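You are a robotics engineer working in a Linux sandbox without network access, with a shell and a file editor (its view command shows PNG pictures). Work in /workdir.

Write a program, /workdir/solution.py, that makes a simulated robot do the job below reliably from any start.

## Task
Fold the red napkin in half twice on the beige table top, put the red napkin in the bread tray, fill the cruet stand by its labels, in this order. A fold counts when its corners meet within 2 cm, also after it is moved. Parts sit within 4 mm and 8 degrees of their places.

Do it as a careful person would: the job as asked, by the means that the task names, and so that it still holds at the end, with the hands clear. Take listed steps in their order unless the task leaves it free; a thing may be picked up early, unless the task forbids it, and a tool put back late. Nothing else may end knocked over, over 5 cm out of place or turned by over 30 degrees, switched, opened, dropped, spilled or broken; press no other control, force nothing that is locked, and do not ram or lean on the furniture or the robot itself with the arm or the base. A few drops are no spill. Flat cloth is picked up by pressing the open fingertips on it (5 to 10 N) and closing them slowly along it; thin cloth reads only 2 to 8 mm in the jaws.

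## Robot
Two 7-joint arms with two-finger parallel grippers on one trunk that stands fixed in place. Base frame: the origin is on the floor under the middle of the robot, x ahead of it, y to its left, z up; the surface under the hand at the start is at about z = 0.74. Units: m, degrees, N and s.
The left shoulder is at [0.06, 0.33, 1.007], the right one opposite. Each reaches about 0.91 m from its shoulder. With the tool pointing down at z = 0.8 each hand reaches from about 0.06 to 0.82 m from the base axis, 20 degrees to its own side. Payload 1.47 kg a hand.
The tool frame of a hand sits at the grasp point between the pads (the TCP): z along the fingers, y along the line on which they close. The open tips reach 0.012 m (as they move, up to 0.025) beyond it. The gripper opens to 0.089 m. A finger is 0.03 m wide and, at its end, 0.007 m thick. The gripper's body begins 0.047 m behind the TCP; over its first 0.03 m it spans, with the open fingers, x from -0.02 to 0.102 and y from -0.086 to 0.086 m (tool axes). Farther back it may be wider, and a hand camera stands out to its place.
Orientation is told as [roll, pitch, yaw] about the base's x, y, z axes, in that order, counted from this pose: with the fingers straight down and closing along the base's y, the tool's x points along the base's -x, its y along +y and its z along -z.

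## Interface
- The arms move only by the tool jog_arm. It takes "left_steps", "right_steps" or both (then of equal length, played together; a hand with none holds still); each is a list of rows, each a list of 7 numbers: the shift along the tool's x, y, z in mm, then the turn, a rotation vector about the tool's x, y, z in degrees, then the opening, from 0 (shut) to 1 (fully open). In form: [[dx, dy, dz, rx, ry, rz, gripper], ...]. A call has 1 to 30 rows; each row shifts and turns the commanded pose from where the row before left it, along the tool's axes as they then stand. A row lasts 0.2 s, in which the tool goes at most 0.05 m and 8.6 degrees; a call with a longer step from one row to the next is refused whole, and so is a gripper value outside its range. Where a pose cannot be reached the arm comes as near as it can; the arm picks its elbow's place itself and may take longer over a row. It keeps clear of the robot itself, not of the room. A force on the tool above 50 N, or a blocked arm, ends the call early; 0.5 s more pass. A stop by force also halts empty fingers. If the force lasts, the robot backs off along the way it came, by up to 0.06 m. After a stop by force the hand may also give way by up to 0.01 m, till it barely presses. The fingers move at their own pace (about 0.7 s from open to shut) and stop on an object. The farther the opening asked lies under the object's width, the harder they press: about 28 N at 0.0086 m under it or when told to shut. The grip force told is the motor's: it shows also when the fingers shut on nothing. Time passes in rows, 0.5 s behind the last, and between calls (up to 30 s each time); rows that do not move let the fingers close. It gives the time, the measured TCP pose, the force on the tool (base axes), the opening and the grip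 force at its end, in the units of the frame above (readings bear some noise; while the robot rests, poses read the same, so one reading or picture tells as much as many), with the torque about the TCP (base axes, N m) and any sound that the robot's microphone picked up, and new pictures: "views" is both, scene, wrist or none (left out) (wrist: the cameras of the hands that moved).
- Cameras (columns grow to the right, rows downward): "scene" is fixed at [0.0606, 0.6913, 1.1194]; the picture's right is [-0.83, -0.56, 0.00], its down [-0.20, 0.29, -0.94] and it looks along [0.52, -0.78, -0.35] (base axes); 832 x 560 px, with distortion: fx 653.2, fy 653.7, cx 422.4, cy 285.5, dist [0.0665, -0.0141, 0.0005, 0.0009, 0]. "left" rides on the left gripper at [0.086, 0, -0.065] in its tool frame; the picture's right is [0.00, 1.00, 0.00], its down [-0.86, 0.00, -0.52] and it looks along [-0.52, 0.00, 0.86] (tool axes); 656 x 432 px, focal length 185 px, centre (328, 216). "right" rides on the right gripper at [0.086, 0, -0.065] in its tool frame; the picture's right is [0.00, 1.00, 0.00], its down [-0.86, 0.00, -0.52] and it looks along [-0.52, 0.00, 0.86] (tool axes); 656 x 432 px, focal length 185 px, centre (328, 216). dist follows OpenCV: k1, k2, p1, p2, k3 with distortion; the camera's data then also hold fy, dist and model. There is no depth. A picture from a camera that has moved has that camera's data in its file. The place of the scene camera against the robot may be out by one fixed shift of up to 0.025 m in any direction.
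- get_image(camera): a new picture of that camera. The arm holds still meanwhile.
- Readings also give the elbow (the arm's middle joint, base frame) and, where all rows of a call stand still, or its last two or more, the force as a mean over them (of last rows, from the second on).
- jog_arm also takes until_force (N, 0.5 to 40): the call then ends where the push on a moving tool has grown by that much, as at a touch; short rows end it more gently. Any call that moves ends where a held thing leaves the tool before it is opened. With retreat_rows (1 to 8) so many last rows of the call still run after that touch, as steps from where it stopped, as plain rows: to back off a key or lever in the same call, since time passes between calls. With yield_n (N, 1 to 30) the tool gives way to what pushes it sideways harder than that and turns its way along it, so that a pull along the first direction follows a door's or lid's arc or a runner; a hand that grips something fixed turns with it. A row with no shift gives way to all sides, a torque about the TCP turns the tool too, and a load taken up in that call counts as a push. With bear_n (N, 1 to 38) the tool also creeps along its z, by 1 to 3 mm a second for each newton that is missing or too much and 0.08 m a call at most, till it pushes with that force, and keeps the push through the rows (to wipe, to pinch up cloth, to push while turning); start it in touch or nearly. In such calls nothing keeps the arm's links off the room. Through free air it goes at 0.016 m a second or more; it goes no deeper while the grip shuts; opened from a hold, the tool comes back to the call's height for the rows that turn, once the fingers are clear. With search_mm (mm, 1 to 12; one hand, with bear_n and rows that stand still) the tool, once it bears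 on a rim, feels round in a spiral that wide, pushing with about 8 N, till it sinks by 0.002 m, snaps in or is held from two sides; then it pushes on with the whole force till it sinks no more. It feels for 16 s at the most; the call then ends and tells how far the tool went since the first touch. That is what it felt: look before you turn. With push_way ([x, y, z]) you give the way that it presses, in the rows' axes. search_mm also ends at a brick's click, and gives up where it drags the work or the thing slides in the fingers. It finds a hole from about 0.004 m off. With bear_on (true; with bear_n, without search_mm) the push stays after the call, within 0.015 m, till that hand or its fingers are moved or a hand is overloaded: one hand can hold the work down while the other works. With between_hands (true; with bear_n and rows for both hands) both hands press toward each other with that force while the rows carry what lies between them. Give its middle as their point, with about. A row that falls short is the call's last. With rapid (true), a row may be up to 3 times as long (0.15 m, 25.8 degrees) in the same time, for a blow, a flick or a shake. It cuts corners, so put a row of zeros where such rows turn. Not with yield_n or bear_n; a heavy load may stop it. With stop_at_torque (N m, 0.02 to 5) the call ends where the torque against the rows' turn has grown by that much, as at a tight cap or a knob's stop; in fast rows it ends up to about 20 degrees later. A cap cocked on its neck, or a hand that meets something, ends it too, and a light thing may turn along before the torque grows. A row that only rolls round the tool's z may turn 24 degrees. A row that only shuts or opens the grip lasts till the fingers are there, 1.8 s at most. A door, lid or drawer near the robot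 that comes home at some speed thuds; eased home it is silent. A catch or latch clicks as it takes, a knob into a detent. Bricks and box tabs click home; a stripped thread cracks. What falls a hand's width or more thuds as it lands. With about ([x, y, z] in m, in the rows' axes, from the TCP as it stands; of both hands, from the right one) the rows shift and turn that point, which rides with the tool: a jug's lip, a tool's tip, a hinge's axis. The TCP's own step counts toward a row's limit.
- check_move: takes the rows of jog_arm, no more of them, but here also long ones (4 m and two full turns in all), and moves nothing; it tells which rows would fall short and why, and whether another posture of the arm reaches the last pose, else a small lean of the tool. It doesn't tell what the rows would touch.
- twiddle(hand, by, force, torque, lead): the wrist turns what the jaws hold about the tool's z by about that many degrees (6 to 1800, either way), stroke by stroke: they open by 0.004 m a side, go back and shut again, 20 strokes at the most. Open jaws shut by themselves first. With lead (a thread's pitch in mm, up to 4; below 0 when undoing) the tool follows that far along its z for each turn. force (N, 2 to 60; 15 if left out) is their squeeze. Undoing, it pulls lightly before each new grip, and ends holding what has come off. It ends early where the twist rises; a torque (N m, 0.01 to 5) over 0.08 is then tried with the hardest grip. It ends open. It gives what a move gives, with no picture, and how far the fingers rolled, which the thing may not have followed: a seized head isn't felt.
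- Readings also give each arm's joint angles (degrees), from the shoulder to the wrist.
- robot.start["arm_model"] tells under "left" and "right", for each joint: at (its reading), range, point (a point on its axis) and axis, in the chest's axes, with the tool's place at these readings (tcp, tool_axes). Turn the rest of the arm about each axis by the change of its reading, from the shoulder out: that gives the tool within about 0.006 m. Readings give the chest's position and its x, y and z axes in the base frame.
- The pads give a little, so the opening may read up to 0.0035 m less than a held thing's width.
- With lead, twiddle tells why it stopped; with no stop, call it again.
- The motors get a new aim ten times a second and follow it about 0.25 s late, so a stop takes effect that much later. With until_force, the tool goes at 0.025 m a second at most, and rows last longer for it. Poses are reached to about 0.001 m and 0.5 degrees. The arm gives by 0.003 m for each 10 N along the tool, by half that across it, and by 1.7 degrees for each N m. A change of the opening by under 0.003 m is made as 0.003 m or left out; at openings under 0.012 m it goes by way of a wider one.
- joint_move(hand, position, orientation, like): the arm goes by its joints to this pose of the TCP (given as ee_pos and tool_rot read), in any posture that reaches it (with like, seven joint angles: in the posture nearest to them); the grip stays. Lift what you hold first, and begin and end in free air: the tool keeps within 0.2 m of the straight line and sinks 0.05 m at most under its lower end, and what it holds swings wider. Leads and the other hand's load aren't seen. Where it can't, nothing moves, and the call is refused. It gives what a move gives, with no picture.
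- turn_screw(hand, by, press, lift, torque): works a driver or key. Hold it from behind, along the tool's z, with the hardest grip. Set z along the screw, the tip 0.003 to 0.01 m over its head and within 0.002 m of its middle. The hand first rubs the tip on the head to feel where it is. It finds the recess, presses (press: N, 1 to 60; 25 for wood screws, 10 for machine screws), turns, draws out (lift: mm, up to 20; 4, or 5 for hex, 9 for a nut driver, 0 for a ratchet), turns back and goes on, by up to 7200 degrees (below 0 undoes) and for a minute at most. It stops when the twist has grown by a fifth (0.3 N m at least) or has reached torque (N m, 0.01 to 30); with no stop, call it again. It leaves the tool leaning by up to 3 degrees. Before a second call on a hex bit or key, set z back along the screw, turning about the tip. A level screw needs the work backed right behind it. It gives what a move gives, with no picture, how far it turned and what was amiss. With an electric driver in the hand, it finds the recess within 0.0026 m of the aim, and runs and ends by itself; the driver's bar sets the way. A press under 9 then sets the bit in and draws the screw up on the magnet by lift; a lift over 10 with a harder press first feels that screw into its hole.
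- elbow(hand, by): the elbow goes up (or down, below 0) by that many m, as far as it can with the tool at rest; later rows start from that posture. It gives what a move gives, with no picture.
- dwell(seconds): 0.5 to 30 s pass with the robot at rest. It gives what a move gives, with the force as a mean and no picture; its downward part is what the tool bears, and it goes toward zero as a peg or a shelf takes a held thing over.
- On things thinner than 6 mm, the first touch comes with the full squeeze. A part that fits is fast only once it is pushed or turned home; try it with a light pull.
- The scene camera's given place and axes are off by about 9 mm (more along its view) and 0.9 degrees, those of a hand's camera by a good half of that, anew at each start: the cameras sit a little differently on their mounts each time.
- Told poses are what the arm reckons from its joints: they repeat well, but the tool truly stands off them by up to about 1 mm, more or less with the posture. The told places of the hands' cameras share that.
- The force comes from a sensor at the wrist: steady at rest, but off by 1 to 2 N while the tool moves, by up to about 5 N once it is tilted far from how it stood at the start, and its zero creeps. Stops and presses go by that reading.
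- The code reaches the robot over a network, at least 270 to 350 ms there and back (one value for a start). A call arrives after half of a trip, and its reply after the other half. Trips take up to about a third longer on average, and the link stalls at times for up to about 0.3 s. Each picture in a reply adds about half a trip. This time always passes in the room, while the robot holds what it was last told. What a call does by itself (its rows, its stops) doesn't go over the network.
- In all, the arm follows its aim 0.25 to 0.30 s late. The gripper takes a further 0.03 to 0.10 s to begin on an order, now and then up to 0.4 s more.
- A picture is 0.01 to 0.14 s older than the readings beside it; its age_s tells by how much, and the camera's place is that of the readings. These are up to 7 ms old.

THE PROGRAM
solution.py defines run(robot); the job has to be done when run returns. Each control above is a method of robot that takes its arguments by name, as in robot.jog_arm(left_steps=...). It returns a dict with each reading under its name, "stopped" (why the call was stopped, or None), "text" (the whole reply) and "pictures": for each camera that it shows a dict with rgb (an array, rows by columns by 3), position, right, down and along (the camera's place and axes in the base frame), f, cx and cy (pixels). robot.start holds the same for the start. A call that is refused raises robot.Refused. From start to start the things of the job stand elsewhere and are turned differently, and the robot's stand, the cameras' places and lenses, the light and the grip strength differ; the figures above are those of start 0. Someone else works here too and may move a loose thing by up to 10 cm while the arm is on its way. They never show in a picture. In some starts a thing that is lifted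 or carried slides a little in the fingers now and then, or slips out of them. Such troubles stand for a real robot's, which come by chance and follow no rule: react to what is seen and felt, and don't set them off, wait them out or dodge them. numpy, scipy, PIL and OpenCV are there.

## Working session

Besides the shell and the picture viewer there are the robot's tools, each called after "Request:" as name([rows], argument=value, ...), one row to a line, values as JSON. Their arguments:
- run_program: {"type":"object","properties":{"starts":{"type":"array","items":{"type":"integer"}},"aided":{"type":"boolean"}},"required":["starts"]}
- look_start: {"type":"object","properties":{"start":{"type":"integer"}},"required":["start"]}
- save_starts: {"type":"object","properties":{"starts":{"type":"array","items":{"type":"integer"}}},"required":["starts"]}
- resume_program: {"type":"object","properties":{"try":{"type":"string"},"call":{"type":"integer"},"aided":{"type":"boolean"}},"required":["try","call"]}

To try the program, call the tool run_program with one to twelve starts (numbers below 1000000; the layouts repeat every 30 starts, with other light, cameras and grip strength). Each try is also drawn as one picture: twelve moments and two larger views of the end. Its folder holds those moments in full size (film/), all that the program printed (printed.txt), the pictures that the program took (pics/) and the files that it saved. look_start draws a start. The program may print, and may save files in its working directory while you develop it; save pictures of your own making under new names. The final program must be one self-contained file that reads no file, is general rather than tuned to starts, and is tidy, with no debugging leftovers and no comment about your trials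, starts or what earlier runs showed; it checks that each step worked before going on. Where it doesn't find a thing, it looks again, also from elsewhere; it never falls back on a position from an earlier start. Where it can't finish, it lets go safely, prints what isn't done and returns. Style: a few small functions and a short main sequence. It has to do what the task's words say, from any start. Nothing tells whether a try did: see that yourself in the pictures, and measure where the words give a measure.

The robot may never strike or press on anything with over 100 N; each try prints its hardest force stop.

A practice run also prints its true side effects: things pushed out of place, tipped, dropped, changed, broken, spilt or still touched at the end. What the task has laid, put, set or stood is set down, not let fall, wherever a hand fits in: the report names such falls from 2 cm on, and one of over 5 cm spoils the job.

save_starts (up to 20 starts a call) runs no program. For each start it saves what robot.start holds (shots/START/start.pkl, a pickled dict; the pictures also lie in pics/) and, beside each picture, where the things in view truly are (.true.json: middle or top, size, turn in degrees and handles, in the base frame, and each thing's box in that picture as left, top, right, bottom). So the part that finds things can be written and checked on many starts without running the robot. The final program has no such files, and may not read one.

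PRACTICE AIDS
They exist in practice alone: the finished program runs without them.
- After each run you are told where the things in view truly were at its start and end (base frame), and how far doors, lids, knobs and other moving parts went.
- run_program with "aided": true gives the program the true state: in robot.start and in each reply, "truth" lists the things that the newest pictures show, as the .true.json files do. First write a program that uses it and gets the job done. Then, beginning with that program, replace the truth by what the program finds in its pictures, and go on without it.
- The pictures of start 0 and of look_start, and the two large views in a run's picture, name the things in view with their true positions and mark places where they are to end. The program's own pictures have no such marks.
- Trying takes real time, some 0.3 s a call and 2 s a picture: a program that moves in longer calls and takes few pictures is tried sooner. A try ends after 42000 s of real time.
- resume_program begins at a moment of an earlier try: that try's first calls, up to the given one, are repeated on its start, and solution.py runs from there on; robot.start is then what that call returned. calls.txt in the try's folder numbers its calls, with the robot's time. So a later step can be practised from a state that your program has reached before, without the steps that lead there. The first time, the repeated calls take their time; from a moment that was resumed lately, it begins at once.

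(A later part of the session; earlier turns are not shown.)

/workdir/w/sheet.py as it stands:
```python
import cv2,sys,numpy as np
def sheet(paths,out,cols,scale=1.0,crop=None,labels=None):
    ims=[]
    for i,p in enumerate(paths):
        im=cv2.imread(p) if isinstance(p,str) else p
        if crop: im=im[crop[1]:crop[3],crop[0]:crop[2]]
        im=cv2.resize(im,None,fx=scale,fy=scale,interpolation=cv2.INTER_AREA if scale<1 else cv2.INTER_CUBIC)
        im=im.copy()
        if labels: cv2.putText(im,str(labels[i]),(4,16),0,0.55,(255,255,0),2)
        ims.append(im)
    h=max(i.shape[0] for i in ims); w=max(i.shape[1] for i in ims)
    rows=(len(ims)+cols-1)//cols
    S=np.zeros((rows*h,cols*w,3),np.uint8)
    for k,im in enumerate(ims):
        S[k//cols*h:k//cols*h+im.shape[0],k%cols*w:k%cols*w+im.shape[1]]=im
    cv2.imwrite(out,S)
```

```bash
cd /workdir; cat src/e_cruets.py
```

```text
# ---------------------------------------------------------------- the scene

class Scene:
    """Where things were last seen: the stand and the tray as (x, y, turn), the cruets by their feet."""

    def __init__(self, views, table):
        self.table, self.spread = table, spread_place(table)
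        for reach in (0.03, 0.12):
            self.stand, stand_fit = find_stand(views, vec(table + (0.05, 0.03), 0), (reach, reach, 8))
            if stand_fit > 0.42:
                break
        self.tray, tray_fit = find_tray(views, vec(table + (-0.19, -0.15), 0), (0.1, 0.12, 45))
        self.tray[2] = wrap(self.tray[2], 0, 90)
        self.rings = read_labels(views, self.stand)
        self.cruets = find_cruets(views, table, self.stand, self.rings, self.tray)
        self.cloth = cloth_box(views, table)
        self.sure = stand_fit > 0.35 and tray_fit > 0.4
        log('SCENE', self.stand, round(stand_fit, 2), self.tray, round(tray_fit, 2), list(map(int, self.rings.values()))); compare(self)

    def slot(self, name):
        return slots(self.stand)[self.rings[name]]

    def waiting(self):
        """The cruets that are not in their rings."""
        return [name for name in CRUETS if name not in self.cruets or norm(self.cruets[name] - self.slot(name)) > 0.02]

    def obstacles(self, *but):
        things = {name: box(foot, (0.004, 0.004, CRUETS[name] - 0.01), rounding=0.013) for name, foot in self.cruets.items()}
        things["rings"] = box(vec(self.stand[:2], TABLE_Z), (0.022, 0.122, RING_TOP), (0, 0, self.stand[2]))
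        things["plate"] = box(slots(self.stand, -0.009, 0)[2], (0.034, 0.128, 0.004), (0, 0, self.stand[2]))
        things["tray"] = tray_box(self.tray)
        return furniture(self.table) + [thing for name, thing in things.items() if name not in but]


def find_bearings(rig):
    """Calibrate both hands' cameras and find the table."""
    first = {hand: rig.robot.start["pictures"][hand] for hand in HANDS}
    for y in (0.22, 0.3, 0.14):
        rig.travel("left", vec(0.4, y, 1.1, 90, 0, 0))
        rig.mounts["left"] = calibrate([first["left"], rig.picture("left")], rig.pose("left")[:3], rig.tool("left"))
        table, fit = find_table(rig.look("left"))
        log('TABLE', table, round(fit, 2), TRUTH.get('beige table top', {}).get('top'))
        if fit > 0.45:
            break
    else:
        raise Failed("the table is not in sight")
    rig.table = table
    rig.travel("right", vec(rig.table + (-0.07, 0), 1.0, -90, 0, 0))
    rig.mounts["right"] = calibrate([first["right"], rig.picture("right")], rig.pose("right")[:3], rig.tool("right"))


def survey(rig):
    """Look the table over with both hands, and again from elsewhere if something is not found."""
    views = []
    rig.robot.tag = f'survey{rig.robot.calls}'
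    for x, stations in ((-0.07, [(0.25, 0), (0.12, -0.1), (0, -0.19)]), (-0.17, [(0.05, -0.15), (0.25, 0.03)])):
        for station in stations:
            poses = {hand: arm.in_reach(vec(rig.table + (x, y), 1.0, 90 * arm.sign, 0, 0))
                     for (hand, arm), y in zip(rig.arms.items(), station)}
            if not views:
                rig.travel_both(poses)
            rig.move({hand: dict(to=poses[hand], opening=OPEN) for hand in HANDS})
            views += [rig.look(hand).balance(rig.table) for hand in HANDS]
        scene = Scene(views, rig.table)
        if scene.sure and len(scene.cruets) == len(CRUETS):
            break
    if not scene.sure:
        raise Failed("the cruet stand or the bread tray is not in sight")
    return scene


# ---------------------------------------------------------------- moving cruets

GRIP_HEIGHT, LOOK_Z, TRAVEL_Z, WIDE, LOOSE = 0.047, 0.87, 0.93, 0.046, 0.040
Carry = namedtuple("Carry", "merit name hand tilt posture pick_spin place_spin")


def hold_pose(foot, spin, tilt):
    """Hand poses that hold an upright cruet with its foot at this point."""
    spin = np.asarray(spin)[..., None]
    pose = np.concatenate([foot + 0 * spin, spin, tilt * heading(spin[..., 0])], -1)
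    pose[..., :3] += GRIP_HEIGHT * UP - 0.008 * tool_axes(pose)[..., 2]
    return pose


def holds_at(arm, foot, tilt, opening, boxes):
    """Spins for holding a cruet there, and by spin and elbow swing their merits and the postures above."""
    offsets, swings = np.arange(-135, 136, 15), [0] if arm.sign > 0 else [0, -20, -40]
    spins, (offset, swing) = bearing(foot[:2] - arm.shoulder[:2]) + offsets, grid(offsets, swings).T
    poses = hold_pose(foot, spins.repeat(len(swings)), tilt)
    (low, low_ok), (high, high_ok) = (arm.inverse(poses + rise * np.eye(6)[2], swing) for rise in (0, TRAVEL_Z - poses[0, 2]))
    room = arm.clearance(np.linspace(low, high, 4).reshape(-1, 7), opening, boxes).reshape(4, -1).min(0)
    merit = np.minimum(room, 0.015) - 1e-4 * abs(tilt) - 1e-5 * np.abs(offset) - 3e-5 * np.abs(swing)
    return spins, np.where(low_ok & high_ok, merit, -1).reshape(len(spins), -1), high.reshape(len(spins), -1, 7)


def plan_carry(rig, scene, name, source, target):
    """The roomiest way for one hand to take a cruet from source to target."""
    plans, boxes = [Carry(-1, name, *[None] * 5)], scene.obstacles(name, "rings", "plate")
    for (hand, arm), tilt in itertools.product(rig.arms.items(), (0, 15, 28, 40)):
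        if norm(np.array([source, target])[:, :2] - arm.shoulder[:2]).max() < 0.73 + 0.004 * tilt and max(plan.merit for plan in plans) < 0.014 - 1e-4 * tilt:
            pick_spins, pick, postures = holds_at(arm, source, tilt, WIDE, boxes)
            place_spins, place, _ = holds_at(arm, target, tilt, LOOSE, boxes)
            turn = np.abs(pick_spins[:, None] - place_spins)[..., None]
            merits = (0.9 * np.minimum(pick[:, None], place) + 0.1 * np.maximum(pick[:, None], place)
                      - 1e-5 * turn - 5e-4 * np.maximum(turn * tilt / 40 - 70, 0))
            i, j, swing = np.unravel_index(merits.argmax(), merits.shape)
            plans.append(Carry(merits.max(), name, hand, tilt, postures[i, swing], pick_spins[i], place_spins[j]))
    return max(plans, key=lambda plan: plan.merit)


def plan_parking(rig, scene, name, near, suits):
    """A plan and a target for moving a cruet to a free place that suits, as near to a point as may be."""
    spots = at_height(scene.table + grid(np.arange(-0.335, 0.09, 0.02), np.arange(-0.32, 0.33, 0.02)), TABLE_Z)
    spots = spots[suits(spots)]
    liking = np.minimum(distance_to(spots + 0.015 * UP, scene.obstacles(name) + scene.cloth), 0.055) - 0.04 * norm(spots - near)
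    options = []
    while len(options) < 6 and not any(plan.merit > 0.005 for plan, _ in options):
        spot = spots[liking.argmax()]
        options.append((plan_carry(rig, scene, name, scene.cruets[name], spot), spot))
        liking[norm(spots - spot) < 0.05] = -1
    return max(options, key=lambda option: option[0].merit)


def low_way(arm, scene, plan, source, target, spins):
    """Hand poses that carry a cruet from source to target, round or just over what stands between."""
    share, lifts = np.linspace(0, 1, 14)[:, None], vec(0.016, 0.042, 0.055, 0.085, 0.115)
    bends = at_height(grid(*[np.arange(-0.6, 0.61, 0.15)] * 2), 0)[:, None]
    tracks = source + share * (target - source) + share * (1 - share) * bends
    feet = tracks + lifts[:, None, None, None] * UP
    poses = hold_pose(feet, np.linspace(*spins, 14) + 0 * feet[..., 0], plan.tilt)
    boxes = scene.obstacles(plan.name) + scene.cloth
    room = np.minimum(room_for(*hand_balls(poses[..., :3], tool_axes(poses), 0.032), boxes),
                      room_for(feet[..., None, :] + np.outer((0.01, 0.04), UP), 0.019, boxes))
    level = maximum_filter1d(np.argmax((room > 0.006) | (lifts == lifts[-1])[:, None, None], 0), 3)
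    off_table = (np.abs(tracks - vec(scene.table, TABLE_Z)) > (0.35, 0.34, 1)).any((1, 2))
    cost = (norm(np.diff(tracks, axis=1)) * (0.02 + lifts[level[:, 1:]])).sum(1) + off_table
    ways = [poses[level[k], k, range(14)] for k in np.argsort(cost)[:20]] + [poses[-1, len(bends) // 2]]
    for way in ways:
        joints, reached = arm.inverse(way, plan.posture[2])
        if reached.all() and arm.clearance(joints, 0.032, furniture(scene.table)).min() > 0:
            break
    log('  way', (way[:, 2] - TABLE_Z - GRIP_HEIGHT).round(2))
    return way


def holding(rig, hand):
    return 0.026 < rig.width(hand) < 0.036


def pick_up(rig, scene, plan):
    """Take a close look at a cruet and grip it; returns its foot, or None if it is not there."""
    hand, foot = plan.hand, scene.cruets[plan.name]
    rig.go_to(hand, plan.posture)
    rig.move({hand: dict(to=hold_pose(foot, plan.pick_spin, plan.tilt), z=LOOK_Z, opening=OPEN)})
    rig.robot.tag = plan.name + '-low'
    view = rig.look(hand)
    place, fit = search(lambda places: cap_fit(view, at_height(places, foot[2]), CRUETS[plan.name]),
                        foot[:2], (0.01, 0.01), vec(0.002, 0.002))
    log('  low', round(fit, 2), err(plan.name, place))
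    if fit < 0.7:
        return None
    foot = at_height(place, foot[2])
    pose = hold_pose(foot, plan.pick_spin, plan.tilt)
    if (rig.move({hand: [dict(to=pose[:2], opening=WIDE, rows=2), dict(z=foot[2] + CRUETS[plan.name] + 0.02, rows=2)]})
            or rig.move({hand: dict(to=pose)}, until_force=4)):
        return None
    rig.move({hand: dict(opening=0)})
    return foot if holding(rig, hand) else None


def set_down(rig, hand, pose, in_ring):
    """Lower the held cruet until it stands; where it lands on the ring's rim, lift it and try again close by."""
    if rig.pose(hand)[2] > pose[2] + 0.055:
        rig.move({hand: dict(to=pose, by=(0, 0, 0.05))}, step=0.02)
    for shift in [vec(0, 0), *0.0025 * heading(np.arange(0, 360, 60)), *0.0045 * heading(np.arange(0, 360, 45))]:
        rig.move({hand: [dict(to=pose[:2] + shift), dict(z=pose[2] - 0.008)]}, until_force=3, step=0.004)
        gap = rig.pose(hand)[2] - pose[2]
        log('  down dz', shift, round(gap, 4), rig.width(hand))
        if not (in_ring and holding(rig, hand) and 0.0145 < gap < 0.0215):
            break
        rig.move({hand: dict(by=(0, 0, 0.006))})
    return holding(rig, hand) and gap < (0.0145 if in_ring else 0.04)


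def look_at_stand(rig, scene, hand):
    """Find the stand anew from close by, with the hand that is to fill it."""
    rig.travel(hand, vec(scene.stand[:2] + (-0.1, 0.04 * rig.arms[hand].sign), 0.9, 0, 12, 0))
    rig.robot.tag = 'stand'
    stand, fit = find_stand([rig.look(hand)], scene.stand, (0.015, 0.015, 6))
    log('  stand', stand, round(fit, 2), err('stand', stand[:2] - 0.009 * heading(stand[2])))
    seated = [name for name in CRUETS if name not in scene.waiting()]
    scene.stand = stand
    scene.cruets.update({name: scene.slot(name) for name in seated})
    return fit > 0.3


def move_cruet(rig, scene, plan, spot=None):
    """Carry a cruet to a spot on the table, or else into its ring; tells whether it stands there now."""
    log('MOVE', plan.name, plan.hand, plan.tilt, round(plan.merit, 3), 'spins', round(plan.pick_spin), round(plan.place_spin), spot, 't', rig.reading['time'])
    hand, done = plan.hand, False
    rig.rest(other_hand(hand))
    if spot is None and not look_at_stand(rig, scene, hand):
        return False
    target = scene.slot(plan.name) if spot is None else spot
    if (source := pick_up(rig, scene, plan)) is not None:
        way = low_way(rig.arms[hand], scene, plan, source, target, (plan.pick_spin, plan.place_spin))
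        if not rig.move({hand: [dict(to=pose) for pose in way]}, step=0.03):
            done = set_down(rig, hand, hold_pose(target, plan.place_spin, plan.tilt), spot is None)
        if not done and holding(rig, hand):
            put_back(rig, scene, plan, source)
    rig.move({hand: dict(opening=max(LOOSE, rig.width(hand)))})
    rig.move({hand: [dict(z=LOOK_Z + 0.01, rows=4), dict(z=TRAVEL_Z, opening=OPEN)]})
    scene.cruets[plan.name] = target
    peek(rig, plan.name + '-done', hand); log('  END', done, err(plan.name, target))
    return done


def put_back(rig, scene, plan, source):
    """Return the held cruet to where it came from."""
    pose = hold_pose(source, plan.pick_spin, plan.tilt)
    log('  PUT BACK')
    here = rig.pose(plan.hand)
    way = hold_pose(np.linspace(at_height(here, TABLE_Z), source, 8) + 0.12 * UP, np.linspace(here[3], pose[3], 8), plan.tilt)
    rig.move({plan.hand: [dict(to=stop) for stop in way]}, step=0.03)
    set_down(rig, plan.hand, pose, source[2] > TABLE_Z + 0.002)


def out_of_the_way(scene, name, feet):
    """Whether a cruet there leaves room for working the napkin."""
    zone = box(vec(scene.table + (-0.17, 0.16), TABLE_Z), (0.2, 0.2, 1))
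    return distance_to(feet, [zone]) > (0.03 if CRUETS[name] == SHORT else 0.08)


def make_room(rig, scene):
    """Set aside the cruets that stand where the napkin is to be folded."""
    for _ in range(8):
        options = [plan_parking(rig, scene, name, foot, lambda spots: out_of_the_way(scene, name, spots + (-0.003, 0.025, 0)))
                   for name, foot in scene.cruets.items() if not out_of_the_way(scene, name, foot)]
        plan, spot = max(options, key=lambda option: option[0].merit, default=(None, None))
        if plan is None or plan.merit < -0.004:
            break
        if not move_cruet(rig, scene, plan, spot):
            scene = survey(rig)
    return scene


def next_carry(rig, scene, relayed):
    """The next cruet to move, the short ones first; one that no hand can bring to its ring goes to a spot in front."""
    options, front = [], vec(scene.stand[:2] - (0.15, 0), TABLE_Z)
    for name in sorted((name for name in scene.waiting() if name in scene.cruets), key=CRUETS.get):
        options.append((plan_carry(rig, scene, name, scene.cruets[name], scene.slot(name)), None))
        if options[-1][0].merit < 0 and name not in relayed:
            options.append(plan_parking(rig, scene, name, front, lambda spots: spots[:, 0] < scene.stand[0] - 0.08))
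        if options[-1][0].merit > 0:
            break
    plan, spot = max(options, key=lambda option: option[0].merit, default=(None, None))
    if plan is None or plan.merit < -0.025:
        raise Failed("out of sight or reach: " + ", ".join(scene.waiting()))
    return plan, spot


def fill_stand(rig):
    """Put each cruet in the ring with its label, and check the stand with a last survey."""
    scene, relayed, setbacks = survey(rig), [], 0
    while scene.waiting():
        if setbacks > 6:
            raise Failed("not in the stand: " + ", ".join(scene.waiting()))
        plan, spot = next_carry(rig, scene, relayed)
        done = move_cruet(rig, scene, plan, spot)
        if done and spot is not None:
            relayed.append(plan.name)
        if not done or not scene.waiting():
            scene, setbacks = survey(rig), setbacks + 1
```

```bash
cd /workdir; grep -c 'HELD UP' runs/03[4-9]_*/log.txt | grep -v ':0'; grep -h -B6 'HELD UP' runs/03[5-9]_*/log.txt | grep -E '^pair|F1 abort|HELD' | cut -c1-150; echo; grep -h 'limit at' runs/03[4-8]_*/log.txt | cut -c1-120; echo; grep -c '^pair' runs/03[5-9]_*/log.txt | awk -F: '{s+=$2} END {print s, "pairs"}'; grep -h ELBOW runs/03[5-9]_*/log.txt; grep -c SHORT runs/03[5-9]_*/log.txt | grep -v ':0' | tr '\n' ' '
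```

```text
runs/038_start862/log.txt:1
runs/038_start864/log.txt:1
runs/038_start865/log.txt:1
runs/039_start872/log.txt:1
runs/039_start874/log.txt:1
pair False False [ 0.59  0.35  0.77 62.87  0.    0.  ] [ 0.45  0.34  0.77 59.5   7.61 12.92]
HELD UP
F1 abort
HELD UP
F1 abort
HELD UP
F1 abort
HELD UP
pair True False [0.54 0.05 0.77 3.61 0.   0.  ] [0.37 0.04 0.77 3.61 0.   0.  ]
HELD UP

  #296 t636.8 STOP stopped in row 21 (left hand): the force on the tool passed its limit at 66 N (the reading
  #306 t652.5 STOP stopped in row 5 (right hand): the force on the tool passed its limit at 54 N (the reading
  #312 t662.3 STOP stopped in row 5 (right hand): the force on the tool passed its limit at 51 N (the reading
  #592 t1308.8 STOP stopped in row 10 (right hand): the force on the tool passed its limit at 56 N (the readin
  #602 t1335.4 STOP stopped in row 10 (right hand): the force on the tool passed its limit at 52 N (the readin
  #216 t574.5 STOP stopped in row 21 (right hand): the force on the tool passed its limit at 50 N (the readin

1483 pairs
  ELBOW right [ 71.  25. -36.  78.  15.  81. 124.]
  ELBOW right [103.  16. -68.  98.  16.  77. 122.]
  ELBOW right [  7.   9.  39.  98.  -6.  75. 138.]
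  ELBOW right [ 66.  23. -37.  81.  14.  81. 119.]
  ELBOW left [ 62. -40. -39. 133. -24.  82. 125.]
  ELBOW right [117.  24. -79.  97.  23.  79. 124.]
  ELBOW left [-45. -42.  41. 133.  26.  83.  74.]
  ELBOW right [112.  17. -70.  97.  17.  77. 129.]
  ELBOW right [115.  22. -77.  97.  23.  79. 124.]
  ELBOW left [-36. -37.  35. 132.  21.  80.  80.]
  ELBOW right [118.  42. -94.  95.  41.  89. 112.]
  ELBOW right [ 71.  17. -38.  89.  10.  78. 123.]
  ELBOW left [-50. -17.  57. 115.  15.  75.  92.]
  ELBOW right [ 72.  17. -38.  90.  10.  78. 123.]
  ELBOW right [ 78.  30. -48.  76.  22.  84. 122.]
  ELBOW left [-43. -25.  37. 126.  16.  76.  77.]
  ELBOW right [ 80.  28. -42.  76.  19.  83. 130.]
  ELBOW right [ -5.  49.  84.  75. -49.  96. 160.]
  ELBOW left [-34. -13.  38. 117.   8.  73.  91.]
  ELBOW right [ -3.  41.  73.  76. -39.  90. 156.]
  ELBOW left [-49.  -6.  60. 110.   6.  73.  99.]
  ELBOW right [ -2.  84. 127.  76. -92. 127. 166.]
  ELBOW right [ 80.  20. -49.  88.  15.  79. 119.]
  ELBOW right [ -6.  83. 125.  82. -86. 125. 170.]
  ELBOW right [ 70.  17. -36.  89.  10.  78. 123.]
  ELBOW right [ 170.  -26. -116.   87.  -24.   82.  145.]
  ELBOW left [-30. -24.  40. 124.  15.  75.  93.]
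  ELBOW right [100.  12. -62.  99.  11.  75. 125.]
  ELBOW right [ 93.   9. -45.  99.   6.  75. 137.]
  ELBOW right [120.  41. -94.  96.  41.  88. 113.]
  ELBOW right [118.  26. -82.  97.  26.  80. 122.]
  ELBOW right [ -4.  10.  52.  99.  -8.  76. 139.]
  ELBOW left [-27. -23.  37. 124.  14.  75.  93.]
  ELBOW right [-76. -14. 113.  99.  14.  76. 123.]
  ELBOW right [  26.   84.  136.   53. -120.  122.  160.]
  ELBOW right [ 82.  33. -57.  76.  27.  85. 118.]
  ELBOW right [ -3.  46.  79.  75. -45.  93. 158.]
  ELBOW right [ 75.  17. -41.  90.  11.  78. 122.]
  ELBOW left [ 63.  -5. -47. 110.  -4.  73. 107.]
  ELBOW right [ -4.  10.  51.  98.  -8.  75. 139.]
  ELBOW right [ 83.   8. -43.  99.   6.  75. 129.]
  ELBOW left [-30. -23.  39. 123.  14.  76.  93.]
  ELBOW right [ 95.  11. -56.  98.   9.  75. 127.]
  ELBOW right [ 87.   9. -39.  98.   6.  75. 137.]
  ELBOW right [ 18.   9.  36.  98.  -5.  75. 145.]
  ELBOW right [ 18.   9.  36.  98.  -5.  75. 145.]
  ELBOW right [ 93.  10. -45.  98.   7.  75. 136.]
  ELBOW right [ 12.   9.  42.  98.  -6.  75. 146.]
  ELBOW left [-64. -21.  56. 117.  18.  76.  76.]
  ELBOW right [ 71.  43. -44.  56.  30.  82. 126.]
  ELBOW right [ 87.  18. -48.  90.  14.  78. 128.]
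  ELBOW right [102.  30. -72.  89.  28.  82. 119.]
  ELBOW left [-46. -16.  48. 117.  12.  74.  88.]
  ELBOW right [118.  24. -80.  98.  24.  79. 124.]
  ELBOW right [119.  31. -86.  97.  31.  82. 119.]
  ELBOW right [ 86.   8. -38.  98.   6.  75. 137.]
  ELBOW right [  5.  18.  42.  88. -12.  78. 137.]
  ELBOW right [ 80.  29. -50.  78.  22.  83. 121.]
  ELBOW left [-45. -27.  38. 126.  17.  76.  76.]
  ELBOW right [ 84.  28. -46.  78.  20.  82. 128.]
  ELBOW left [-30. -10.  41. 114.   7.  74.  99.]
  ELBOW right [ 94.  34. -76.  87.  33.  85. 108.]
  ELBOW right [ 80.  20. -50.  88.  16.  79. 118.]
  ELBOW right [101.  15. -65.  98.  14.  77. 123.]
  ELBOW right [108.  15. -64.  97.  14.  76. 131.]
  ELBOW left [-39. -39.  37. 133.  22.  81.  78.]
  ELBOW right [ 97.  11. -51.  97.   9.  76. 134.]
  ELBOW right [118.  31. -86.  96.  31.  82. 119.]
  ELBOW left [-41. -39.  38. 132.  23.  81.  77.]
  ELBOW right [117.  36. -89.  95.  36.  86. 116.]
  ELBOW right [120.  34. -89.  96.  34.  84. 117.]
  ELBOW left [ 136.   42. -140.  133.   26.   83.   75.]
  ELBOW right [ 88.   9. -40.  98.   6.  76. 138.]
  ELBOW left [-45. -43.  41. 132.  27.  84.  74.]
  ELBOW right [110.  14. -66.  98.  13.  76. 132.]
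  ELBOW left [-66. -10.  56. 112.   9.  73.  77.]
  ELBOW right [ 18.  69. 103.  52. -84. 106. 163.]
  ELBOW left [ 62.  -5. -46. 110.  -4.  73. 106.]
  ELBOW right [ 72.  25. -45.  82.  17.  81. 118.]
  ELBOW right [  13.   97.  152.   78. -123.  146.  159.]
  ELBOW right [-78. -14. 114.  98.  13.  76. 123.]
  ELBOW right [ 74.  27. -42.  78.  17.  82. 123.]
  ELBOW right [ 79.  29. -50.  78.  22.  83. 121.]
  ELBOW left [-41. -26.  35. 126.  15.  76.  78.]
  ELBOW left [-82.  82. 107. 138. -72.  95.  79.]
  ELBOW right [102.  11. -56.  99.  10.  75. 135.]
  ELBOW left [-43. -42.  40. 133.  26.  82.  75.]
  ELBOW right [120.  34. -89.  97.  34.  84. 117.]
  ELBOW right [118.  23. -80.  97.  23.  79. 124.]
  ELBOW left [-38. -39.  37. 133.  22.  81.  79.]
  ELBOW right [105.  11. -59. 100.   9.  75. 134.]
  ELBOW left [-37. -13.  36. 118.   8.  74.  85.]
  ELBOW right [ 83.   8. -44.  99.   6.  75. 128.]
runs/035_start750/log.txt:1 runs/035_start752/log.txt:2 runs/035_start754/log.txt:2 runs/035_start759/log.txt:1 runs/035_start761/log.txt:2 runs/035_start762/log.txt:3 runs/035_start763/log.txt:1 runs/035_start764/log.txt:4 runs/036_start785/log.txt:3 runs/036_start786/log.txt:2 runs/036_start791/log.txt:1 runs/036_start802/log.txt:12 runs/037_start810/log.txt:1 runs/037_start815/log.txt:2 runs/037_start821/log.txt:1 runs/037_start825/log.txt:2 runs/037_start827/log.txt:5 runs/037_start832/log.txt:17 runs/037_start833/log.txt:1 runs/037_start836/log.txt:1 runs/037_start839/log.txt:1 runs/038_start840/log.txt:2 runs/038_start851/log.txt:1 runs/038_start853/log.txt:1 runs/038_start862/log.txt:6 runs/038_start864/log.txt:1 runs/038_start865/log.txt:1 runs/039_start870/log.txt:1 runs/039_start871/log.txt:4 runs/039_start872/log.txt:5 runs/039_start873/log.txt:6 runs/039_start874/log.txt:5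 runs/039_start875/log.txt:3 runs/039_start883/log.txt:1 runs/039_start884/log.txt:2 runs/039_start885/log.txt:12 runs/039_start887/log.txt:2 runs/039_start888/log.txt:3 
```

```bash
cd /workdir; cat w/t1.py | head -30; python3 w/t1.py 039 | cut -c1-330
```

```text
import sys,glob,re,numpy as np
def cs(l): return np.array(eval(l[l.index('[['):l.index(']]')+2]))
for d in sorted(glob.glob(f'runs/{sys.argv[1]}_*')):
    out=[]; L=open(d+'/log.txt').read().split('\n')
    for i,l in enumerate(L):
        w=l.split()
        if not w: continue
        if w[0]=='ROOM': out.append('room@%d'%float(w[2]))
        if w[0]=='ROUND': out.append('%d'%(100*float(w[5])))
        if w[0]=='targets': out.append('[%s/%d'%(l.split('span')[1].split()[0][2:],1000*float(w[-1])))
        if l.startswith('F1 abort'): out.append('X]')
        if l.startswith('ST f1'): c=cs(l); out.append('F1(%d,%d|%d,%d)'%(*(c[0]-c[1])[:2],*((c[3]-c[2])[:2]*[-1,1])))
        if w[0]=='HEMGAP': out.append('h'+w[2])
        if w[0]=='LOPSIDED': out.append('L(%s)'%','.join(w[1:]))
        if l.startswith('ST layA'): out.append('F2=%s'%w[2])
        if w[0]=='GAP': out.append('g%s/%s'%(w[1],L[i+1].split()[2] if L[i+1].startswith('ST') else '?'))
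        if w[0]=='TABLE' and w[1]=='OK': out.append('OK@%d'%float(w[-1]))
        if w[0]=='DONE': out.append('**DONE %s@%d**'%(w[2],float(w[-1])))
        if w[0]=='SMOOTH': out.append('s')
        if 'STOP' in l and 'force' in l and '50' in l: out.append('!!')
        if l.startswith('HELD'): out.append('HELD')
        if l.startswith('pair F F'): out.append('fetch')
    print(d[-3:],' '.join(out))
870 room@56 17 34 35 35 fetch 19 31 31 46 68 87 93 [329/9 F1(-11,5|-6,-2) h18 h4 50 L(-2,3,-20) g3/16 F2=16 g6/17 g2/19 g2/16 g5/11 g4/13 !! g3/13 g2/7
871 room@77 20 47 44 70 85 84 81 78 87 s 88 102 !! [326/8 F1(3,-1|-14,9) h7 h17 51 L(6,0,-20) g23/50 F2=50 g22/47 g20/46 g20/48 g23/23 g25/21 g21/22 g23/22 28 67 92 101 [318/9 F1(-6,21|4,-1) h3 h7 49 L(-4,2,2) 49 L(8,1,2) 49 L(15,-13,-20) g3/28 F2=28 g2/27 g4/28 g4/30
872 room@25 22 fetch 30 47 25 fetch 25 74 84 100 [311/16 X] HELD
873 room@80 17 29 29 60 43 78 63 83 90 [313/14 X] 93 s s 80 64 76 100 s 101 100 s 99 102 [319/12 F1(-3,3|-1,-3) h8 h4 51 L(9,-1,-20) g24/50 F2=50 g22/46 g10/48 g14/49 g44/44 g13/35 g5/51 g38/47
874 room@56 18 49 101 [318/8 F1(-2,-7|12,-2) h4 h9 52 50 L(-2,-2,-6) g15/18 F2=18 g11/16 g11/16 g10/14 g12/12 g6/17 g45/17 g8/12 26 36 43 53 40 54 70 HELD 17 36
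875 room@56 28 61 100 [329/6 F1(2,-4|3,-3) h6 h10 50 L(-2,2,-14) g43/26 F2=26 g2/24 g6/24 g5/24 g12/19 g21/19 g14/17 g12/17 32 42 43 !! 41 65 65 69 97 !! [315/17 X] 93 93
881 room@92 20 58 101 [326/21 F1(-14,-9|43,13) h12 h4 50 48 65 101 [308/19 X] 102 s 102 [327/9 F1(0,-1|-2,-5) h6 h10 51 L(-4,1,-16) g4/14 F2=14 g4/14 g4/13 g4/14 g9/6 g9/7 g40/10 g40/9 31 31 42 42
883 room@73 19 33 57 89 88 s s 86 89 90 85 79 86 s 88 82 81 80 102 [305/12 X] 103 [315/11 F1(-7,-1|7,-6) h5 h13 52 L(-14,0,-12) g13/35 F2=35 g15/32 g13/32 g19/34 g19/34 g18/36 !! g22/35 g21/35
884 room@76 23 !! 41 !! 74 70 102 [325/7 F1(3,0|2,-6) h5 h12 52 L(0,9,-12) g6/17 F2=17 g5/16 g4/16 g4/16 g16/16 g16/16 g41/17 g15/16 21 29 60 101 [334/2 F1(-3,-2|4,-5) h2 h13 52 L(0,2,2) 50 L(-6,1,-3) g18/19 F2=19 g16/18 g13/19 g14/19 g16/14 g11/11 g12/17 g8/10
885 room@56 19 29 28 29 63 29 28 37 84 99 [296/12 X] 91 91 91 91 92 91 91 91 91 92 92 92 91 92 91 91 92 92 91 91 91 91 91 91 91 91 92 91 91
887 room@98 17 55 104 [327/6 F1(3,0|-8,-4) h5 h4 51 51 L(3,8,-7) g15/26 F2=26 g23/19 g10/19 g9/20 g25/26 g27/27 !! g15/28 g17/29 35 34 52 28 42 72 85 87 s 83 86 s 90 88
888 room@74 19 43 50 67 69 101 [32/3 F1(-3,0|3,-6) h5 h3 51 L(-3,-2,-20) g4/24 F2=24 g3/24 g2/23 g2/23 g4/8 g4/8 g4/8 g4/7 17 20 51 89 92
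```

```bash
cd /workdir; grep -A200 'F1 abort' runs/039_start885/log.txt | grep -E '^ROUND|^pair|SMOOTH|SHORT|NAP  ' | cut -c1-150 | sed -n 4,24p; grep -l 'limit at' runs/03[4-8]_*/log.txt; for f in $(grep -l 'limit at' runs/03[5-8]_*/log.txt); do echo $f; grep -B3 'limit at' $f | cut -c1-135 | grep -v NAP; done
```

```text
ROUND 11 call 152 area 0.919 [0.318 0.314 0.292 0.317] [0.003 0.002 0.009 0.002] t 428.1 wall 1529
  NAP  [[0.61, 0.028, 0.746], [0.648, 0.342, 0.758], [0.408, 0.394, 0.743], [0.292, 0.09, 0.741]] top 0.758 mm [246 317 324 325 418 436]
pair True False [  0.6    0.06   0.77 -10.41   0.    -0.  ] [  0.31   0.11   0.77 169.59   0.     0.  ]
ROUND 12 call 157 area 0.919 [0.32  0.312 0.292 0.317] [0.003 0.002 0.009 0.003] t 440.8 wall 1537
  NAP  [[0.61, 0.028, 0.746], [0.648, 0.342, 0.758], [0.408, 0.394, 0.743], [0.292, 0.09, 0.741]] top 0.758 mm [246 317 324 325 418 436]
pair True False [  0.6    0.06   0.77 -10.35   0.    -0.  ] [  0.31   0.11   0.77 169.65   0.     0.  ]
ROUND 13 call 162 area 0.918 [0.318 0.314 0.291 0.317] [0.003 0.002 0.009 0.003] t 453.6 wall 1546
  NAP  [[0.61, 0.028, 0.746], [0.648, 0.342, 0.758], [0.408, 0.394, 0.743], [0.292, 0.09, 0.741]] top 0.758 mm [246 317 324 325 418 436]
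pair True False [  0.6    0.06   0.77 -10.32   0.    -0.  ] [  0.31   0.11   0.77 169.68   0.     0.  ]
ROUND 14 call 167 area 0.92 [0.32  0.314 0.293 0.318] [0.003 0.002 0.009 0.002] t 466.7 wall 1554
  NAP  [[0.61, 0.028, 0.746], [0.648, 0.342, 0.758], [0.408, 0.394, 0.743], [0.292, 0.09, 0.741]] top 0.758 mm [246 317 324 325 418 436]
pair True False [  0.6    0.06   0.77 -10.32   0.    -0.  ] [  0.31   0.11   0.77 169.68   0.     0.  ]
ROUND 15 call 172 area 0.919 [0.319 0.314 0.292 0.318] [0.003 0.002 0.009 0.003] t 479.5 wall 1562
  NAP  [[0.61, 0.028, 0.746], [0.648, 0.342, 0.758], [0.408, 0.394, 0.743], [0.292, 0.09, 0.741]] top 0.758 mm [246 317 324 325 418 436]
pair True False [  0.6    0.06   0.77 -10.37   0.    -0.  ] [  0.31   0.11   0.77 169.63   0.     0.  ]
ROUND 16 call 177 area 0.919 [0.319 0.313 0.292 0.318] [0.003 0.002 0.01  0.002] t 492.4 wall 1571
  NAP  [[0.61, 0.028, 0.746], [0.648, 0.342, 0.758], [0.408, 0.394, 0.743], [0.292, 0.09, 0.741]] top 0.758 mm [246 317 324 325 418 436]
pair True False [  0.6    0.06   0.77 -10.37   0.    -0.  ] [  0.31   0.11   0.77 169.63   0.     0.  ]
ROUND 17 call 182 area 0.919 [0.32  0.313 0.293 0.318] [0.004 0.002 0.009 0.002] t 505.0 wall 1579
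  NAP  [[0.61, 0.028, 0.746], [0.648, 0.342, 0.758], [0.408, 0.394, 0.743], [0.292, 0.09, 0.741]] top 0.758 mm [246 317 324 325 418 436]
pair True False [  0.6    0.06   0.77 -10.32   0.    -0.  ] [  0.31   0.11   0.77 169.68   0.     0.  ]
runs/035_start761/log.txt
runs/038_start846/log.txt
runs/035_start761/log.txt
F2 start {'shift': 0, 'fold': 2, 'rise': 0.0003}
ROUND 15 call 294 area 0.535 [0.331 0.165 0.339 0.163] [0.003 0.002 0.003 0.004] t 624.6 wall 1631
  #296 t636.8 STOP stopped in row 21 (left hand): the force on the tool passed its limit at 66 N (the reading
--
SHORT [('left', array([  0.46 ,   0.225,   0.858, -63.598,   0.979,  -1.747]), array([  0.449,   0.223,   0.853, -65.   ,   1.69 ,  -3.
targets [[0.305, 0.209], [0.403, 0.055]] span 0.182 [-0.004 -0.027]
  #306 t652.5 STOP stopped in row 5 (right hand): the force on the tool passed its limit at 54 N (the reading
--
  taut 0.1358 0.1394 0.1393
targets [[0.317, 0.23], [0.413, 0.073]] span 0.184 [-0.023 -0.044]
  #312 t662.3 STOP stopped in row 5 (right hand): the force on the tool passed its limit at 51 N (the reading
--
ROUND 32 call 590 area 0.517 [0.326 0.159 0.331 0.152] [0.01  0.001 0.003 0.002] t 1299.5 wall 3719
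  #592 t1308.8 STOP stopped in row 10 (right hand): the force on the tool passed its limit at 56 N (the readin
--
ROUND 33 call 600 area 0.509 [0.326 0.158 0.325 0.148] [0.013 0.003 0.004 0.002] t 1325.9 wall 3795
  #602 t1335.4 STOP stopped in row 10 (right hand): the force on the tool passed its limit at 52 N (the readin
runs/038_start846/log.txt
ROUND 17 call 215 area 0.985 [0.329 0.306 0.297 0.304] [0.003 0.012 0.002 0.017] t 567.9 wall 1863
SMOOTH right 0.012 [ 0.6   0.01  0.77 46.83  0.    0.  ]
  #216 t574.5 STOP stopped in row 21 (right hand): the force on the tool passed its limit at 50 N (the readin
```

```bash
cd /workdir; grep -A200 'F1 abort' runs/039_start885/log.txt | sed -n 12,34p | cut -c1-260; sed -n 153,158p runs/039_start885/calls.txt; grep -E 'TABLE|SCENE|MOVE|END' runs/039_start885/log.txt runs/038_start846/log.txt | cut -c1-170; grep -A6 'limit at' runs/038_start846/log.txt | cut -c1-200
```

```text
ROUND 12 call 157 area 0.919 [0.32  0.312 0.292 0.317] [0.003 0.002 0.009 0.003] t 440.8 wall 1537
  NAP  [[0.61, 0.028, 0.746], [0.648, 0.342, 0.758], [0.408, 0.394, 0.743], [0.292, 0.09, 0.741]] top 0.758 mm [246 317 324 325 418 436]
pair True False [  0.6    0.06   0.77 -10.35   0.    -0.  ] [  0.31   0.11   0.77 169.65   0.     0.  ]
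  #158 t447.4 STOP stopped in row 23 (right hand): the arm was blocked (hand on the other arm); the commanded
ROUND 13 call 162 area 0.918 [0.318 0.314 0.291 0.317] [0.003 0.002 0.009 0.003] t 453.6 wall 1546
  NAP  [[0.61, 0.028, 0.746], [0.648, 0.342, 0.758], [0.408, 0.394, 0.743], [0.292, 0.09, 0.741]] top 0.758 mm [246 317 324 325 418 436]
pair True False [  0.6    0.06   0.77 -10.32   0.    -0.  ] [  0.31   0.11   0.77 169.68   0.     0.  ]
  #163 t460.1 STOP stopped in row 23 (right hand): the arm was blocked (hand on the other arm); the commanded
ROUND 14 call 167 area 0.92 [0.32  0.314 0.293 0.318] [0.003 0.002 0.009 0.002] t 466.7 wall 1554
  NAP  [[0.61, 0.028, 0.746], [0.648, 0.342, 0.758], [0.408, 0.394, 0.743], [0.292, 0.09, 0.741]] top 0.758 mm [246 317 324 325 418 436]
pair True False [  0.6    0.06   0.77 -10.32   0.    -0.  ] [  0.31   0.11   0.77 169.68   0.     0.  ]
  #168 t473.3 STOP stopped in row 23 (right hand): the arm was blocked (hand on the other arm); the commanded
ROUND 15 call 172 area 0.919 [0.319 0.314 0.292 0.318] [0.003 0.002 0.009 0.003] t 479.5 wall 1562
  NAP  [[0.61, 0.028, 0.746], [0.648, 0.342, 0.758], [0.408, 0.394, 0.743], [0.292, 0.09, 0.741]] top 0.758 mm [246 317 324 325 418 436]
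pair True False [  0.6    0.06   0.77 -10.37   0.    -0.  ] [  0.31   0.11   0.77 169.63   0.     0.  ]
  #173 t486.1 STOP stopped in row 23 (right hand): the arm was blocked (hand on the other arm); the commanded
ROUND 16 call 177 area 0.919 [0.319 0.313 0.292 0.318] [0.003 0.002 0.01  0.002] t 492.4 wall 1571
  NAP  [[0.61, 0.028, 0.746], [0.648, 0.342, 0.758], [0.408, 0.394, 0.743], [0.292, 0.09, 0.741]] top 0.758 mm [246 317 324 325 418 436]
pair True False [  0.6    0.06   0.77 -10.37   0.    -0.  ] [  0.31   0.11   0.77 169.63   0.     0.  ]
  #178 t499.0 STOP stopped in row 23 (right hand): the arm was blocked (hand on the other arm); the commanded
ROUND 17 call 182 area 0.919 [0.32  0.313 0.293 0.318] [0.004 0.002 0.009 0.002] t 505.0 wall 1579
  NAP  [[0.61, 0.028, 0.746], [0.648, 0.342, 0.758], [0.408, 0.394, 0.743], [0.292, 0.09, 0.741]] top 0.758 mm [246 317 324 325 418 436]
pair True False [  0.6    0.06   0.77 -10.32   0.    -0.  ] [  0.31   0.11   0.77 169.68   0.     0.  ]
153 434.7 s jog_arm
154 436.0 s jog_arm
155 440.8 s jog_arm
156 441.1 s get_image
157 441.7 s get_image
158 447.4 s jog_arm
runs/039_start885/log.txt:TABLE [0.658 0.049] 0.79 [0.66, 0.05, 0.74]
runs/039_start885/log.txt:SCENE [ 0.722  0.083 -0.05 ] 0.6 [ 0.429 -0.15  -3.   ] 0.64 [0, 1, 2, 3, 4]
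runs/039_start885/log.txt:MOVE pepper right 0 0.014 spins 0 -10 [ 0.603 -0.131  0.74 ] t 24.3
runs/039_start885/log.txt:  END True err [-0.5 -0.2] tilt 0 z [0.74, 0.802]
runs/038_start846/log.txt:TABLE [ 0.66  -0.052] 0.82 [0.66, -0.05, 0.74]
runs/038_start846/log.txt:SCENE [ 0.721 -0.021  0.25 ] 0.6 [ 0.441 -0.23   8.7  ] 0.75 [0, 1, 2, 3, 4]
runs/038_start846/log.txt:MOVE herbs left 0 0.015 spins -11 -9 [0.725 0.228 0.74 ] t 24.2
runs/038_start846/log.txt:  END True err [-1.2 -0. ] tilt 0 z [0.74, 0.802]
runs/038_start846/log.txt:MOVE vinegar right 0 0.014 spins 11 3 [ 0.725 -0.292  0.74 ] t 55.2
runs/038_start846/log.txt:  END True err [-1.2 -0. ] tilt 0 z [0.74, 0.835]
  #216 t574.5 STOP stopped in row 21 (right hand): the force on the tool passed its limit at 50 N (the readin
SMOOTH left 0.017 [ 0.37  0.24  0.77 43.1   0.    0.  ]
ROUND 18 call 225 area 0.981 [0.329 0.319 0.303 0.31 ] [0.003 0.012 0.002 0.011] t 593.1 wall 1901
  NAP  [[0.586, 0.331, 0.745], [0.303, 0.331, 0.751], [0.269, 0.01, 0.742], [0.586, 0.01, 0.747]] top 0.756 mm [283 317 321 323 428 451]
pair True False [0.59 0.03 0.77 0.27 0.   0.  ] [0.31 0.03 0.77 0.27 0.   0.  ]
#228 t604.0 wall1928 pinched left [ 0.585  0.043  0.781  0.2   -0.     0.1  ] q [ 13.  39.  19.  95. -17.  48.  39.] F [0.3, 0.1, 0.2] w 0.0025
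#228 t604.0 wall1928 pinched right [ 0.313  0.046  0.783 -0.1   -0.101 -0.3  ] q [ 73.  16. -16. 132.   8.  33.  50.] F [0.3, -0.2, 0.2] w 0.0019
```

```bash
cd /workdir; grep -h 'blocked' runs/03[1-9]_*/log.txt | sed 's/.*STOP stopped in row [0-9]* //' | cut -c1-70 | sort | uniq -c; grep -c blocked runs/03[1-9]_*/log.txt | grep -v ':0' | tr '\n' ' '; cat w/dv.py | head -30; cat w/n13.py | head -40
```

```text
      1 (left hand): the arm was blocked (arm near the other arm); the command
      7 (right hand): the arm was blocked (forearm on something outside); the 
     29 (right hand): the arm was blocked (hand on the other arm); the command
      1 (right hand): the arm was blocked (upper arm on something outside); th
      8 (right hand): the arm was blocked; the commanded pose is now the measu
runs/031_start662/log.txt:5 runs/032_start706/log.txt:1 runs/036_start784/log.txt:2 runs/036_start786/log.txt:2 runs/036_start791/log.txt:2 runs/036_start798/log.txt:3 runs/036_start807/log.txt:1 runs/038_start865/log.txt:1 runs/039_start885/log.txt:29 import sys,glob,pickle,re,time;sys.path.insert(0,'/workdir/w')
import os
SRC=[f for f in sorted(glob.glob('/workdir/src/[a-h]_*.py'))]
exec(''.join(open(f).read() for f in SRC))
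from sheet import sheet
np.set_printoptions(precision=3,suppress=True,linewidth=200)
NM=dict(salt='salt cellar',pepper='pepper pot',oil='oil cruet',vinegar='vinegar cruet',herbs='herb shaker')
C0=np.array([.086,0,-.065]); _a=np.radians(31.1); A0=np.array([[0,1,0],[-np.cos(_a),0,-np.sin(_a)],[-np.sin(_a),0,np.cos(_a)]]).T
def load(f): return pickle.load(open(f,'rb'))
def runs(pat): return sorted(glob.glob('/workdir/runs/'+pat),key=lambda r:[int(x) for x in re.findall(r'\d+',r)])
def frame(pic):
    v=View(pic); tool=v.axes@A0.T; return v.position-tool@C0,tool
def shift_of(run,h):
    f=f'{run}/mount_{h}.npy'
    if not os.path.exists(f):
        pics=[d['pic'] for d in map(load,sorted(glob.glob(f'{run}/shot_*_{h}_*.pkl'))[:12]) if d['last'][h+'_grip_width']>.088][:6]
        np.save(f,calibrate(pics,*frame(pics[-1])))
    return np.load(f)
def view_of(f):
    d=load(f); h=f.split('/')[-1].split('_')[2]; tcp,tool=frame(d['pic']); w=d['last'][h+'_grip_width']
    v=View(d['pic'],d['shift'] if d.get('shift') is not None and np.size(d['shift'])==6 and np.any(d['shift']) else shift_of(os.path.dirname(f),h)).hide_fingers(tcp,tool,w); v.truth=d['truth']; v.T=vec(v.truth['beige table top']['top'][:2]); 'survey' in f and v.balance(v.T); v.last=d['last']; v.hand=h; v.tcp=tcp; v.tool=tool; v.name=f.split('start')[-1].replace('/shot','')[:-4]; return v
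def views(run,pat): return [view_of(f) for f in sorted(glob.glob(f'{run}/shot_{pat}.pkl'))]
def plane(v,o,u,w,nu,nw):
    """image with rows along w, cols along u"""
    P=o+np.arange(nw)[:,None,None]*vec(w)+np.arange(nu)[None,:,None]*vec(u); return v.sample(v.rgb,P)[...,::-1].clip(0,255).astype(np.uint8).copy()
def log(*a):
    if os.environ.get('V'): print(*a)
src=open('w/n11.py').read(); exec(src[:src.index('seen=set()')])
VAR=dict(aside=vec(0,0))
def free_corners(*a): raise Failed
for s in eval(sys.argv[1]):
    th=L[s]; st=load(f'shots/{s}/start.pkl'); rig=Fake(st); rig.sc=sc=rig.scene=mk(th); rig.out=[]; T=sc.table; sc.spread=spread_place(T); SHORT_BY=[]
    make_room(rig,sc); AFTER=sq=Shape(spread_place(T),.322,.322,0)
    for E in (3,1,0):
        rig.p=lookouts(rig,spread_place(T)); e=sq.corners()[[E,E-3]]
        if not all(room_to_pinch(sc,p) for p in hem_holds(rig,e)[0].values()): continue
        rig.bad=[]; first_fold(rig,sc,e); print(s,T,E,len(rig.bad),*(rig.bad[0] if rig.bad else ()))
```

```bash
cd /workdir; for f in runs/031_start662 runs/032_start706 runs/036_start784 runs/036_start786 runs/036_start791 runs/036_start798 runs/036_start807 runs/038_start865; do echo $f; grep -B2 -A1 -m1 blocked $f/log.txt | grep -v NAP | cut -c1-170; done; cat w/n11.py | head -50
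```

```text
runs/031_start662
  low 1.44 err [1.8 0.2] tilt 0 z [0.74, 0.835]
  way [0.05 0.05 0.05 0.05 0.05 0.05 0.05 0.05 0.05 0.05 0.05 0.05 0.05 0.05]
  #107 t202.2 STOP stopped in row 27 (right hand): the arm was blocked (forearm on something outside); the co
  PUT BACK
runs/032_start706
  #196 t518.6 STOP stopped in row 8 (right hand): the force on the tool changed by as much as was asked; the 
  taut 0.296 0.3053 0.315
  #197 t522.7 STOP stopped in row 13 (left hand): the arm was blocked (arm near the other arm); the commanded
targets [[0.55, 0.202], [0.254, 0.057]] span 0.329 [-0.016 -0.009]
runs/036_start784
#648 t1527.9 wall4853 hang right [  0.288   0.015   1.072 270.001  -0.3     0.2  ] q [  -9.   77.  130.  106.  -63.  122. -160.] F [-0.2, 0.8, 0.2] w 0.0023
  #649 t1531.3 STOP stopped in row 7 (right hand): the arm was blocked; the commanded pose is now the measured
#649 t1531.3 wall4866 laid left [ 0.373  0.327  0.996 90.099 -0.399 -0.301] q [-20. -33.  17. 141.  10.  72.  81.] F [0.4, 0.2, -0.6] w 0.0023
runs/036_start786
#484 t1230.4 wall3513 hang right [  0.288  -0.029   1.071 270.201   0.401  -0.199] q [ 143.  -57.  -54.  115.  -44.  102. -175.] F [-0.5, 0.9, 0.0] w 0.0022
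  #485 t1233.0 STOP stopped in row 6 (right hand): the arm was blocked; the commanded pose is now the measured
#485 t1233.0 wall3523 laid left [ 0.363  0.267  1.006 89.901 -0.8    0.201] q [ -1. -33.  10. 140.   6.  74.  96.] F [-0.1, 1.3, -1.2] w 0.0022
runs/036_start791
targets [[0.594, 0.111], [0.31, -0.007]] span 0.307 [0.016 0.003] missing 0.0097
  #304 t688.5 STOP stopped in row 14 (right hand): the arm was blocked; the commanded pose is now the measure
#305 t688.5 wall2186 hang left [ 0.239  0.271  1.072 88.901  0.798 -0.115] q [ -4. -61.  11. 142.  10.  97.  92.] F [0.7, -0.5, 0.4] w 0.0024
runs/036_start798
targets [[0.621, 0.146], [0.3, 0.045]] span 0.336 [-0.005 -0.048] missing 0.023
  #489 t1228.2 STOP stopped in row 13 (right hand): the arm was blocked; the commanded pose is now the measure
#490 t1228.2 wall3468 hang left [ 0.266  0.279  1.063 84.101  0.686 -0.171] q [-18. -58.  17. 142.  15.  94.  77.] F [-1.0, 0.3, 0.5] w 0.0025
runs/036_start807
#610 t1499.1 wall4295 hang right [  0.288   0.023   1.072 269.8     0.2    -0.001] q [ -11.   73.  127.  106.  -61.  118. -162.] F [-0.3, 1.5, -0.5] w 0.002
  #611 t1502.6 STOP stopped in row 7 (right hand): the arm was blocked; the commanded pose is now the measured
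#611 t1502.6 wall4310 laid left [ 0.373  0.325  0.996 89.799 -0.301 -0.199] q [-13. -33.  11. 141.   6.  71.  84.] F [-1.0, 0.2, -0.2] w 0.002
runs/038_start865
F1 abort
  #228 t561.2 STOP stopped in row 13 (right hand): the arm was blocked; the commanded pose is now the measure
HELD UP
# dry run of the cloth steps with a kinematic stand-in
__name__='x'; exec(open('w/n6.py').read())
def log(*a):
    if a[:1]==('  IRON',): IR.append(''.join(h[0] for h in a[1:]) or '-')
IR=[]
peek=nap=say=log; START=0; TRUTH={}; _t0=time.time(); ROUNDS=1
class Fake(Rig):
    calls=0
    def __init__(s,st):
        s.arms={h:Arm(st,h) for h in HANDS}; s.opening=dict.fromkeys(HANDS,OPEN); s.p={}; s.scene=None; s.bad=[]; s.robot=s; s.w=.05; s.reading=__import__('collections').defaultdict(int)
    def pose(s,h): return s.p[h].copy()
    def rest(s,h): s.p[h]=vec(.141,-.283,1.3,-60,0,0)
    def width(s,h): return s.w
    def travel(s,h,p): s.p[h]=p
    def joints(s,h): return np.zeros(7)
    def look(s,h): return None
    picture=look
    def move(s,ways,step=.04,**o):
        ways={h:w if isinstance(w,list) else [w] for h,w in ways.items()}
        for pts in itertools.zip_longest(*ways.values(),fillvalue={}):
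            a=dict(s.p)
            if 'opening' in pts[0]: s.w=max(pts[0]['opening'],.004)
            for h,p in zip(ways,pts): s.p[h]=waypoint(vec(s.p[h],0),p)[:6]
            for f in (.5,1):
                P={h:a[h]+f*(s.p[h]-a[h]) for h in HANDS}
                for h in ways:
                    arm=s.arms[h]; q,ok=arm.inverse(P[h][None],0); c=arm.clearance(q,.04,furniture(s.scene.table))[0]
                    e=norm(arm.forward(q)[0][0]-P[h][:3]); c2=room_for(*hand_balls(P[h][:3],tool_axes(P[h]),min(s.w,.088)),s.scene.obstacles())
                    if (not ok[0] and (e>.004 or q[0,3]<22)) or c<0 or c2<0: s.bad.append((h[0],(P[h]-vec(s.scene.table,0,0,0,0)).round(2).tolist(),'q',q[0,[3,5,6]].round().tolist(),'e%.0f c%.0f %.0f'%(1e3*e,1e3*c,1e3*c2)))
                    if P[h][2]<.772 and f==1 and o.get('bear_n') and abs(tool_axes(P[h])[2,1])>.08: s.bad.append((h[0],'unlevel',P[h].round(2).tolist()))
                (l,r),(rr,_)=(hand_balls(P[h][:3],tool_axes(P[h]),.04) for h in HANDS); g=(norm(l[:,None]-rr)-r[:,None]-r).min()
                if g<.02: s.bad.append(('gap',round(float(g),3),P['left'].round(2).tolist(),P['right'].round(2).tolist()))
Real=Napkin
class Shape(Napkin):
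    def __init__(s,c,a,b,turn):
        k=c+np.array([(-a,-b),(a,-b),(a,b),(-a,b),(-a,-b)])/2@np.array([heading(turn),heading(turn+90)])
        s.outline=np.concatenate([np.linspace(p,q,int(norm(p-q)/.002),endpoint=False) for p,q in zip(k,k[1:])]); s.area=a*b/SIDE**2
if len(sys.argv)>2: pass
def gather(rig,m): rig.p=lookouts(rig,m)
def state(*a): pass
def Napkin(*a): return AFTER
def free_corners(rig,place,way):
    u=rig.p['left'][:2]-rig.p['right'][:2]; h=.161 if norm(u)>.2 else .08; u=unit(u)
    return np.array([place+.14*way+h*u,place+.14*way-h*u]),0
def overhang(*a): return 0
def lopsided(*a): return vec(.004,.002)
def open_corner(v,n,ways,z): return n.outline.mean(0)+.078*ways.sum(0)-np.array([(0,0),(0,0),SHORT_BY.pop() if SHORT_BY else (0,0)])@ways
VAR=dict(taut=1); WAYS=[np.eye(2)]
def find_tray(v,m,r): return m,1
seen=set()
```

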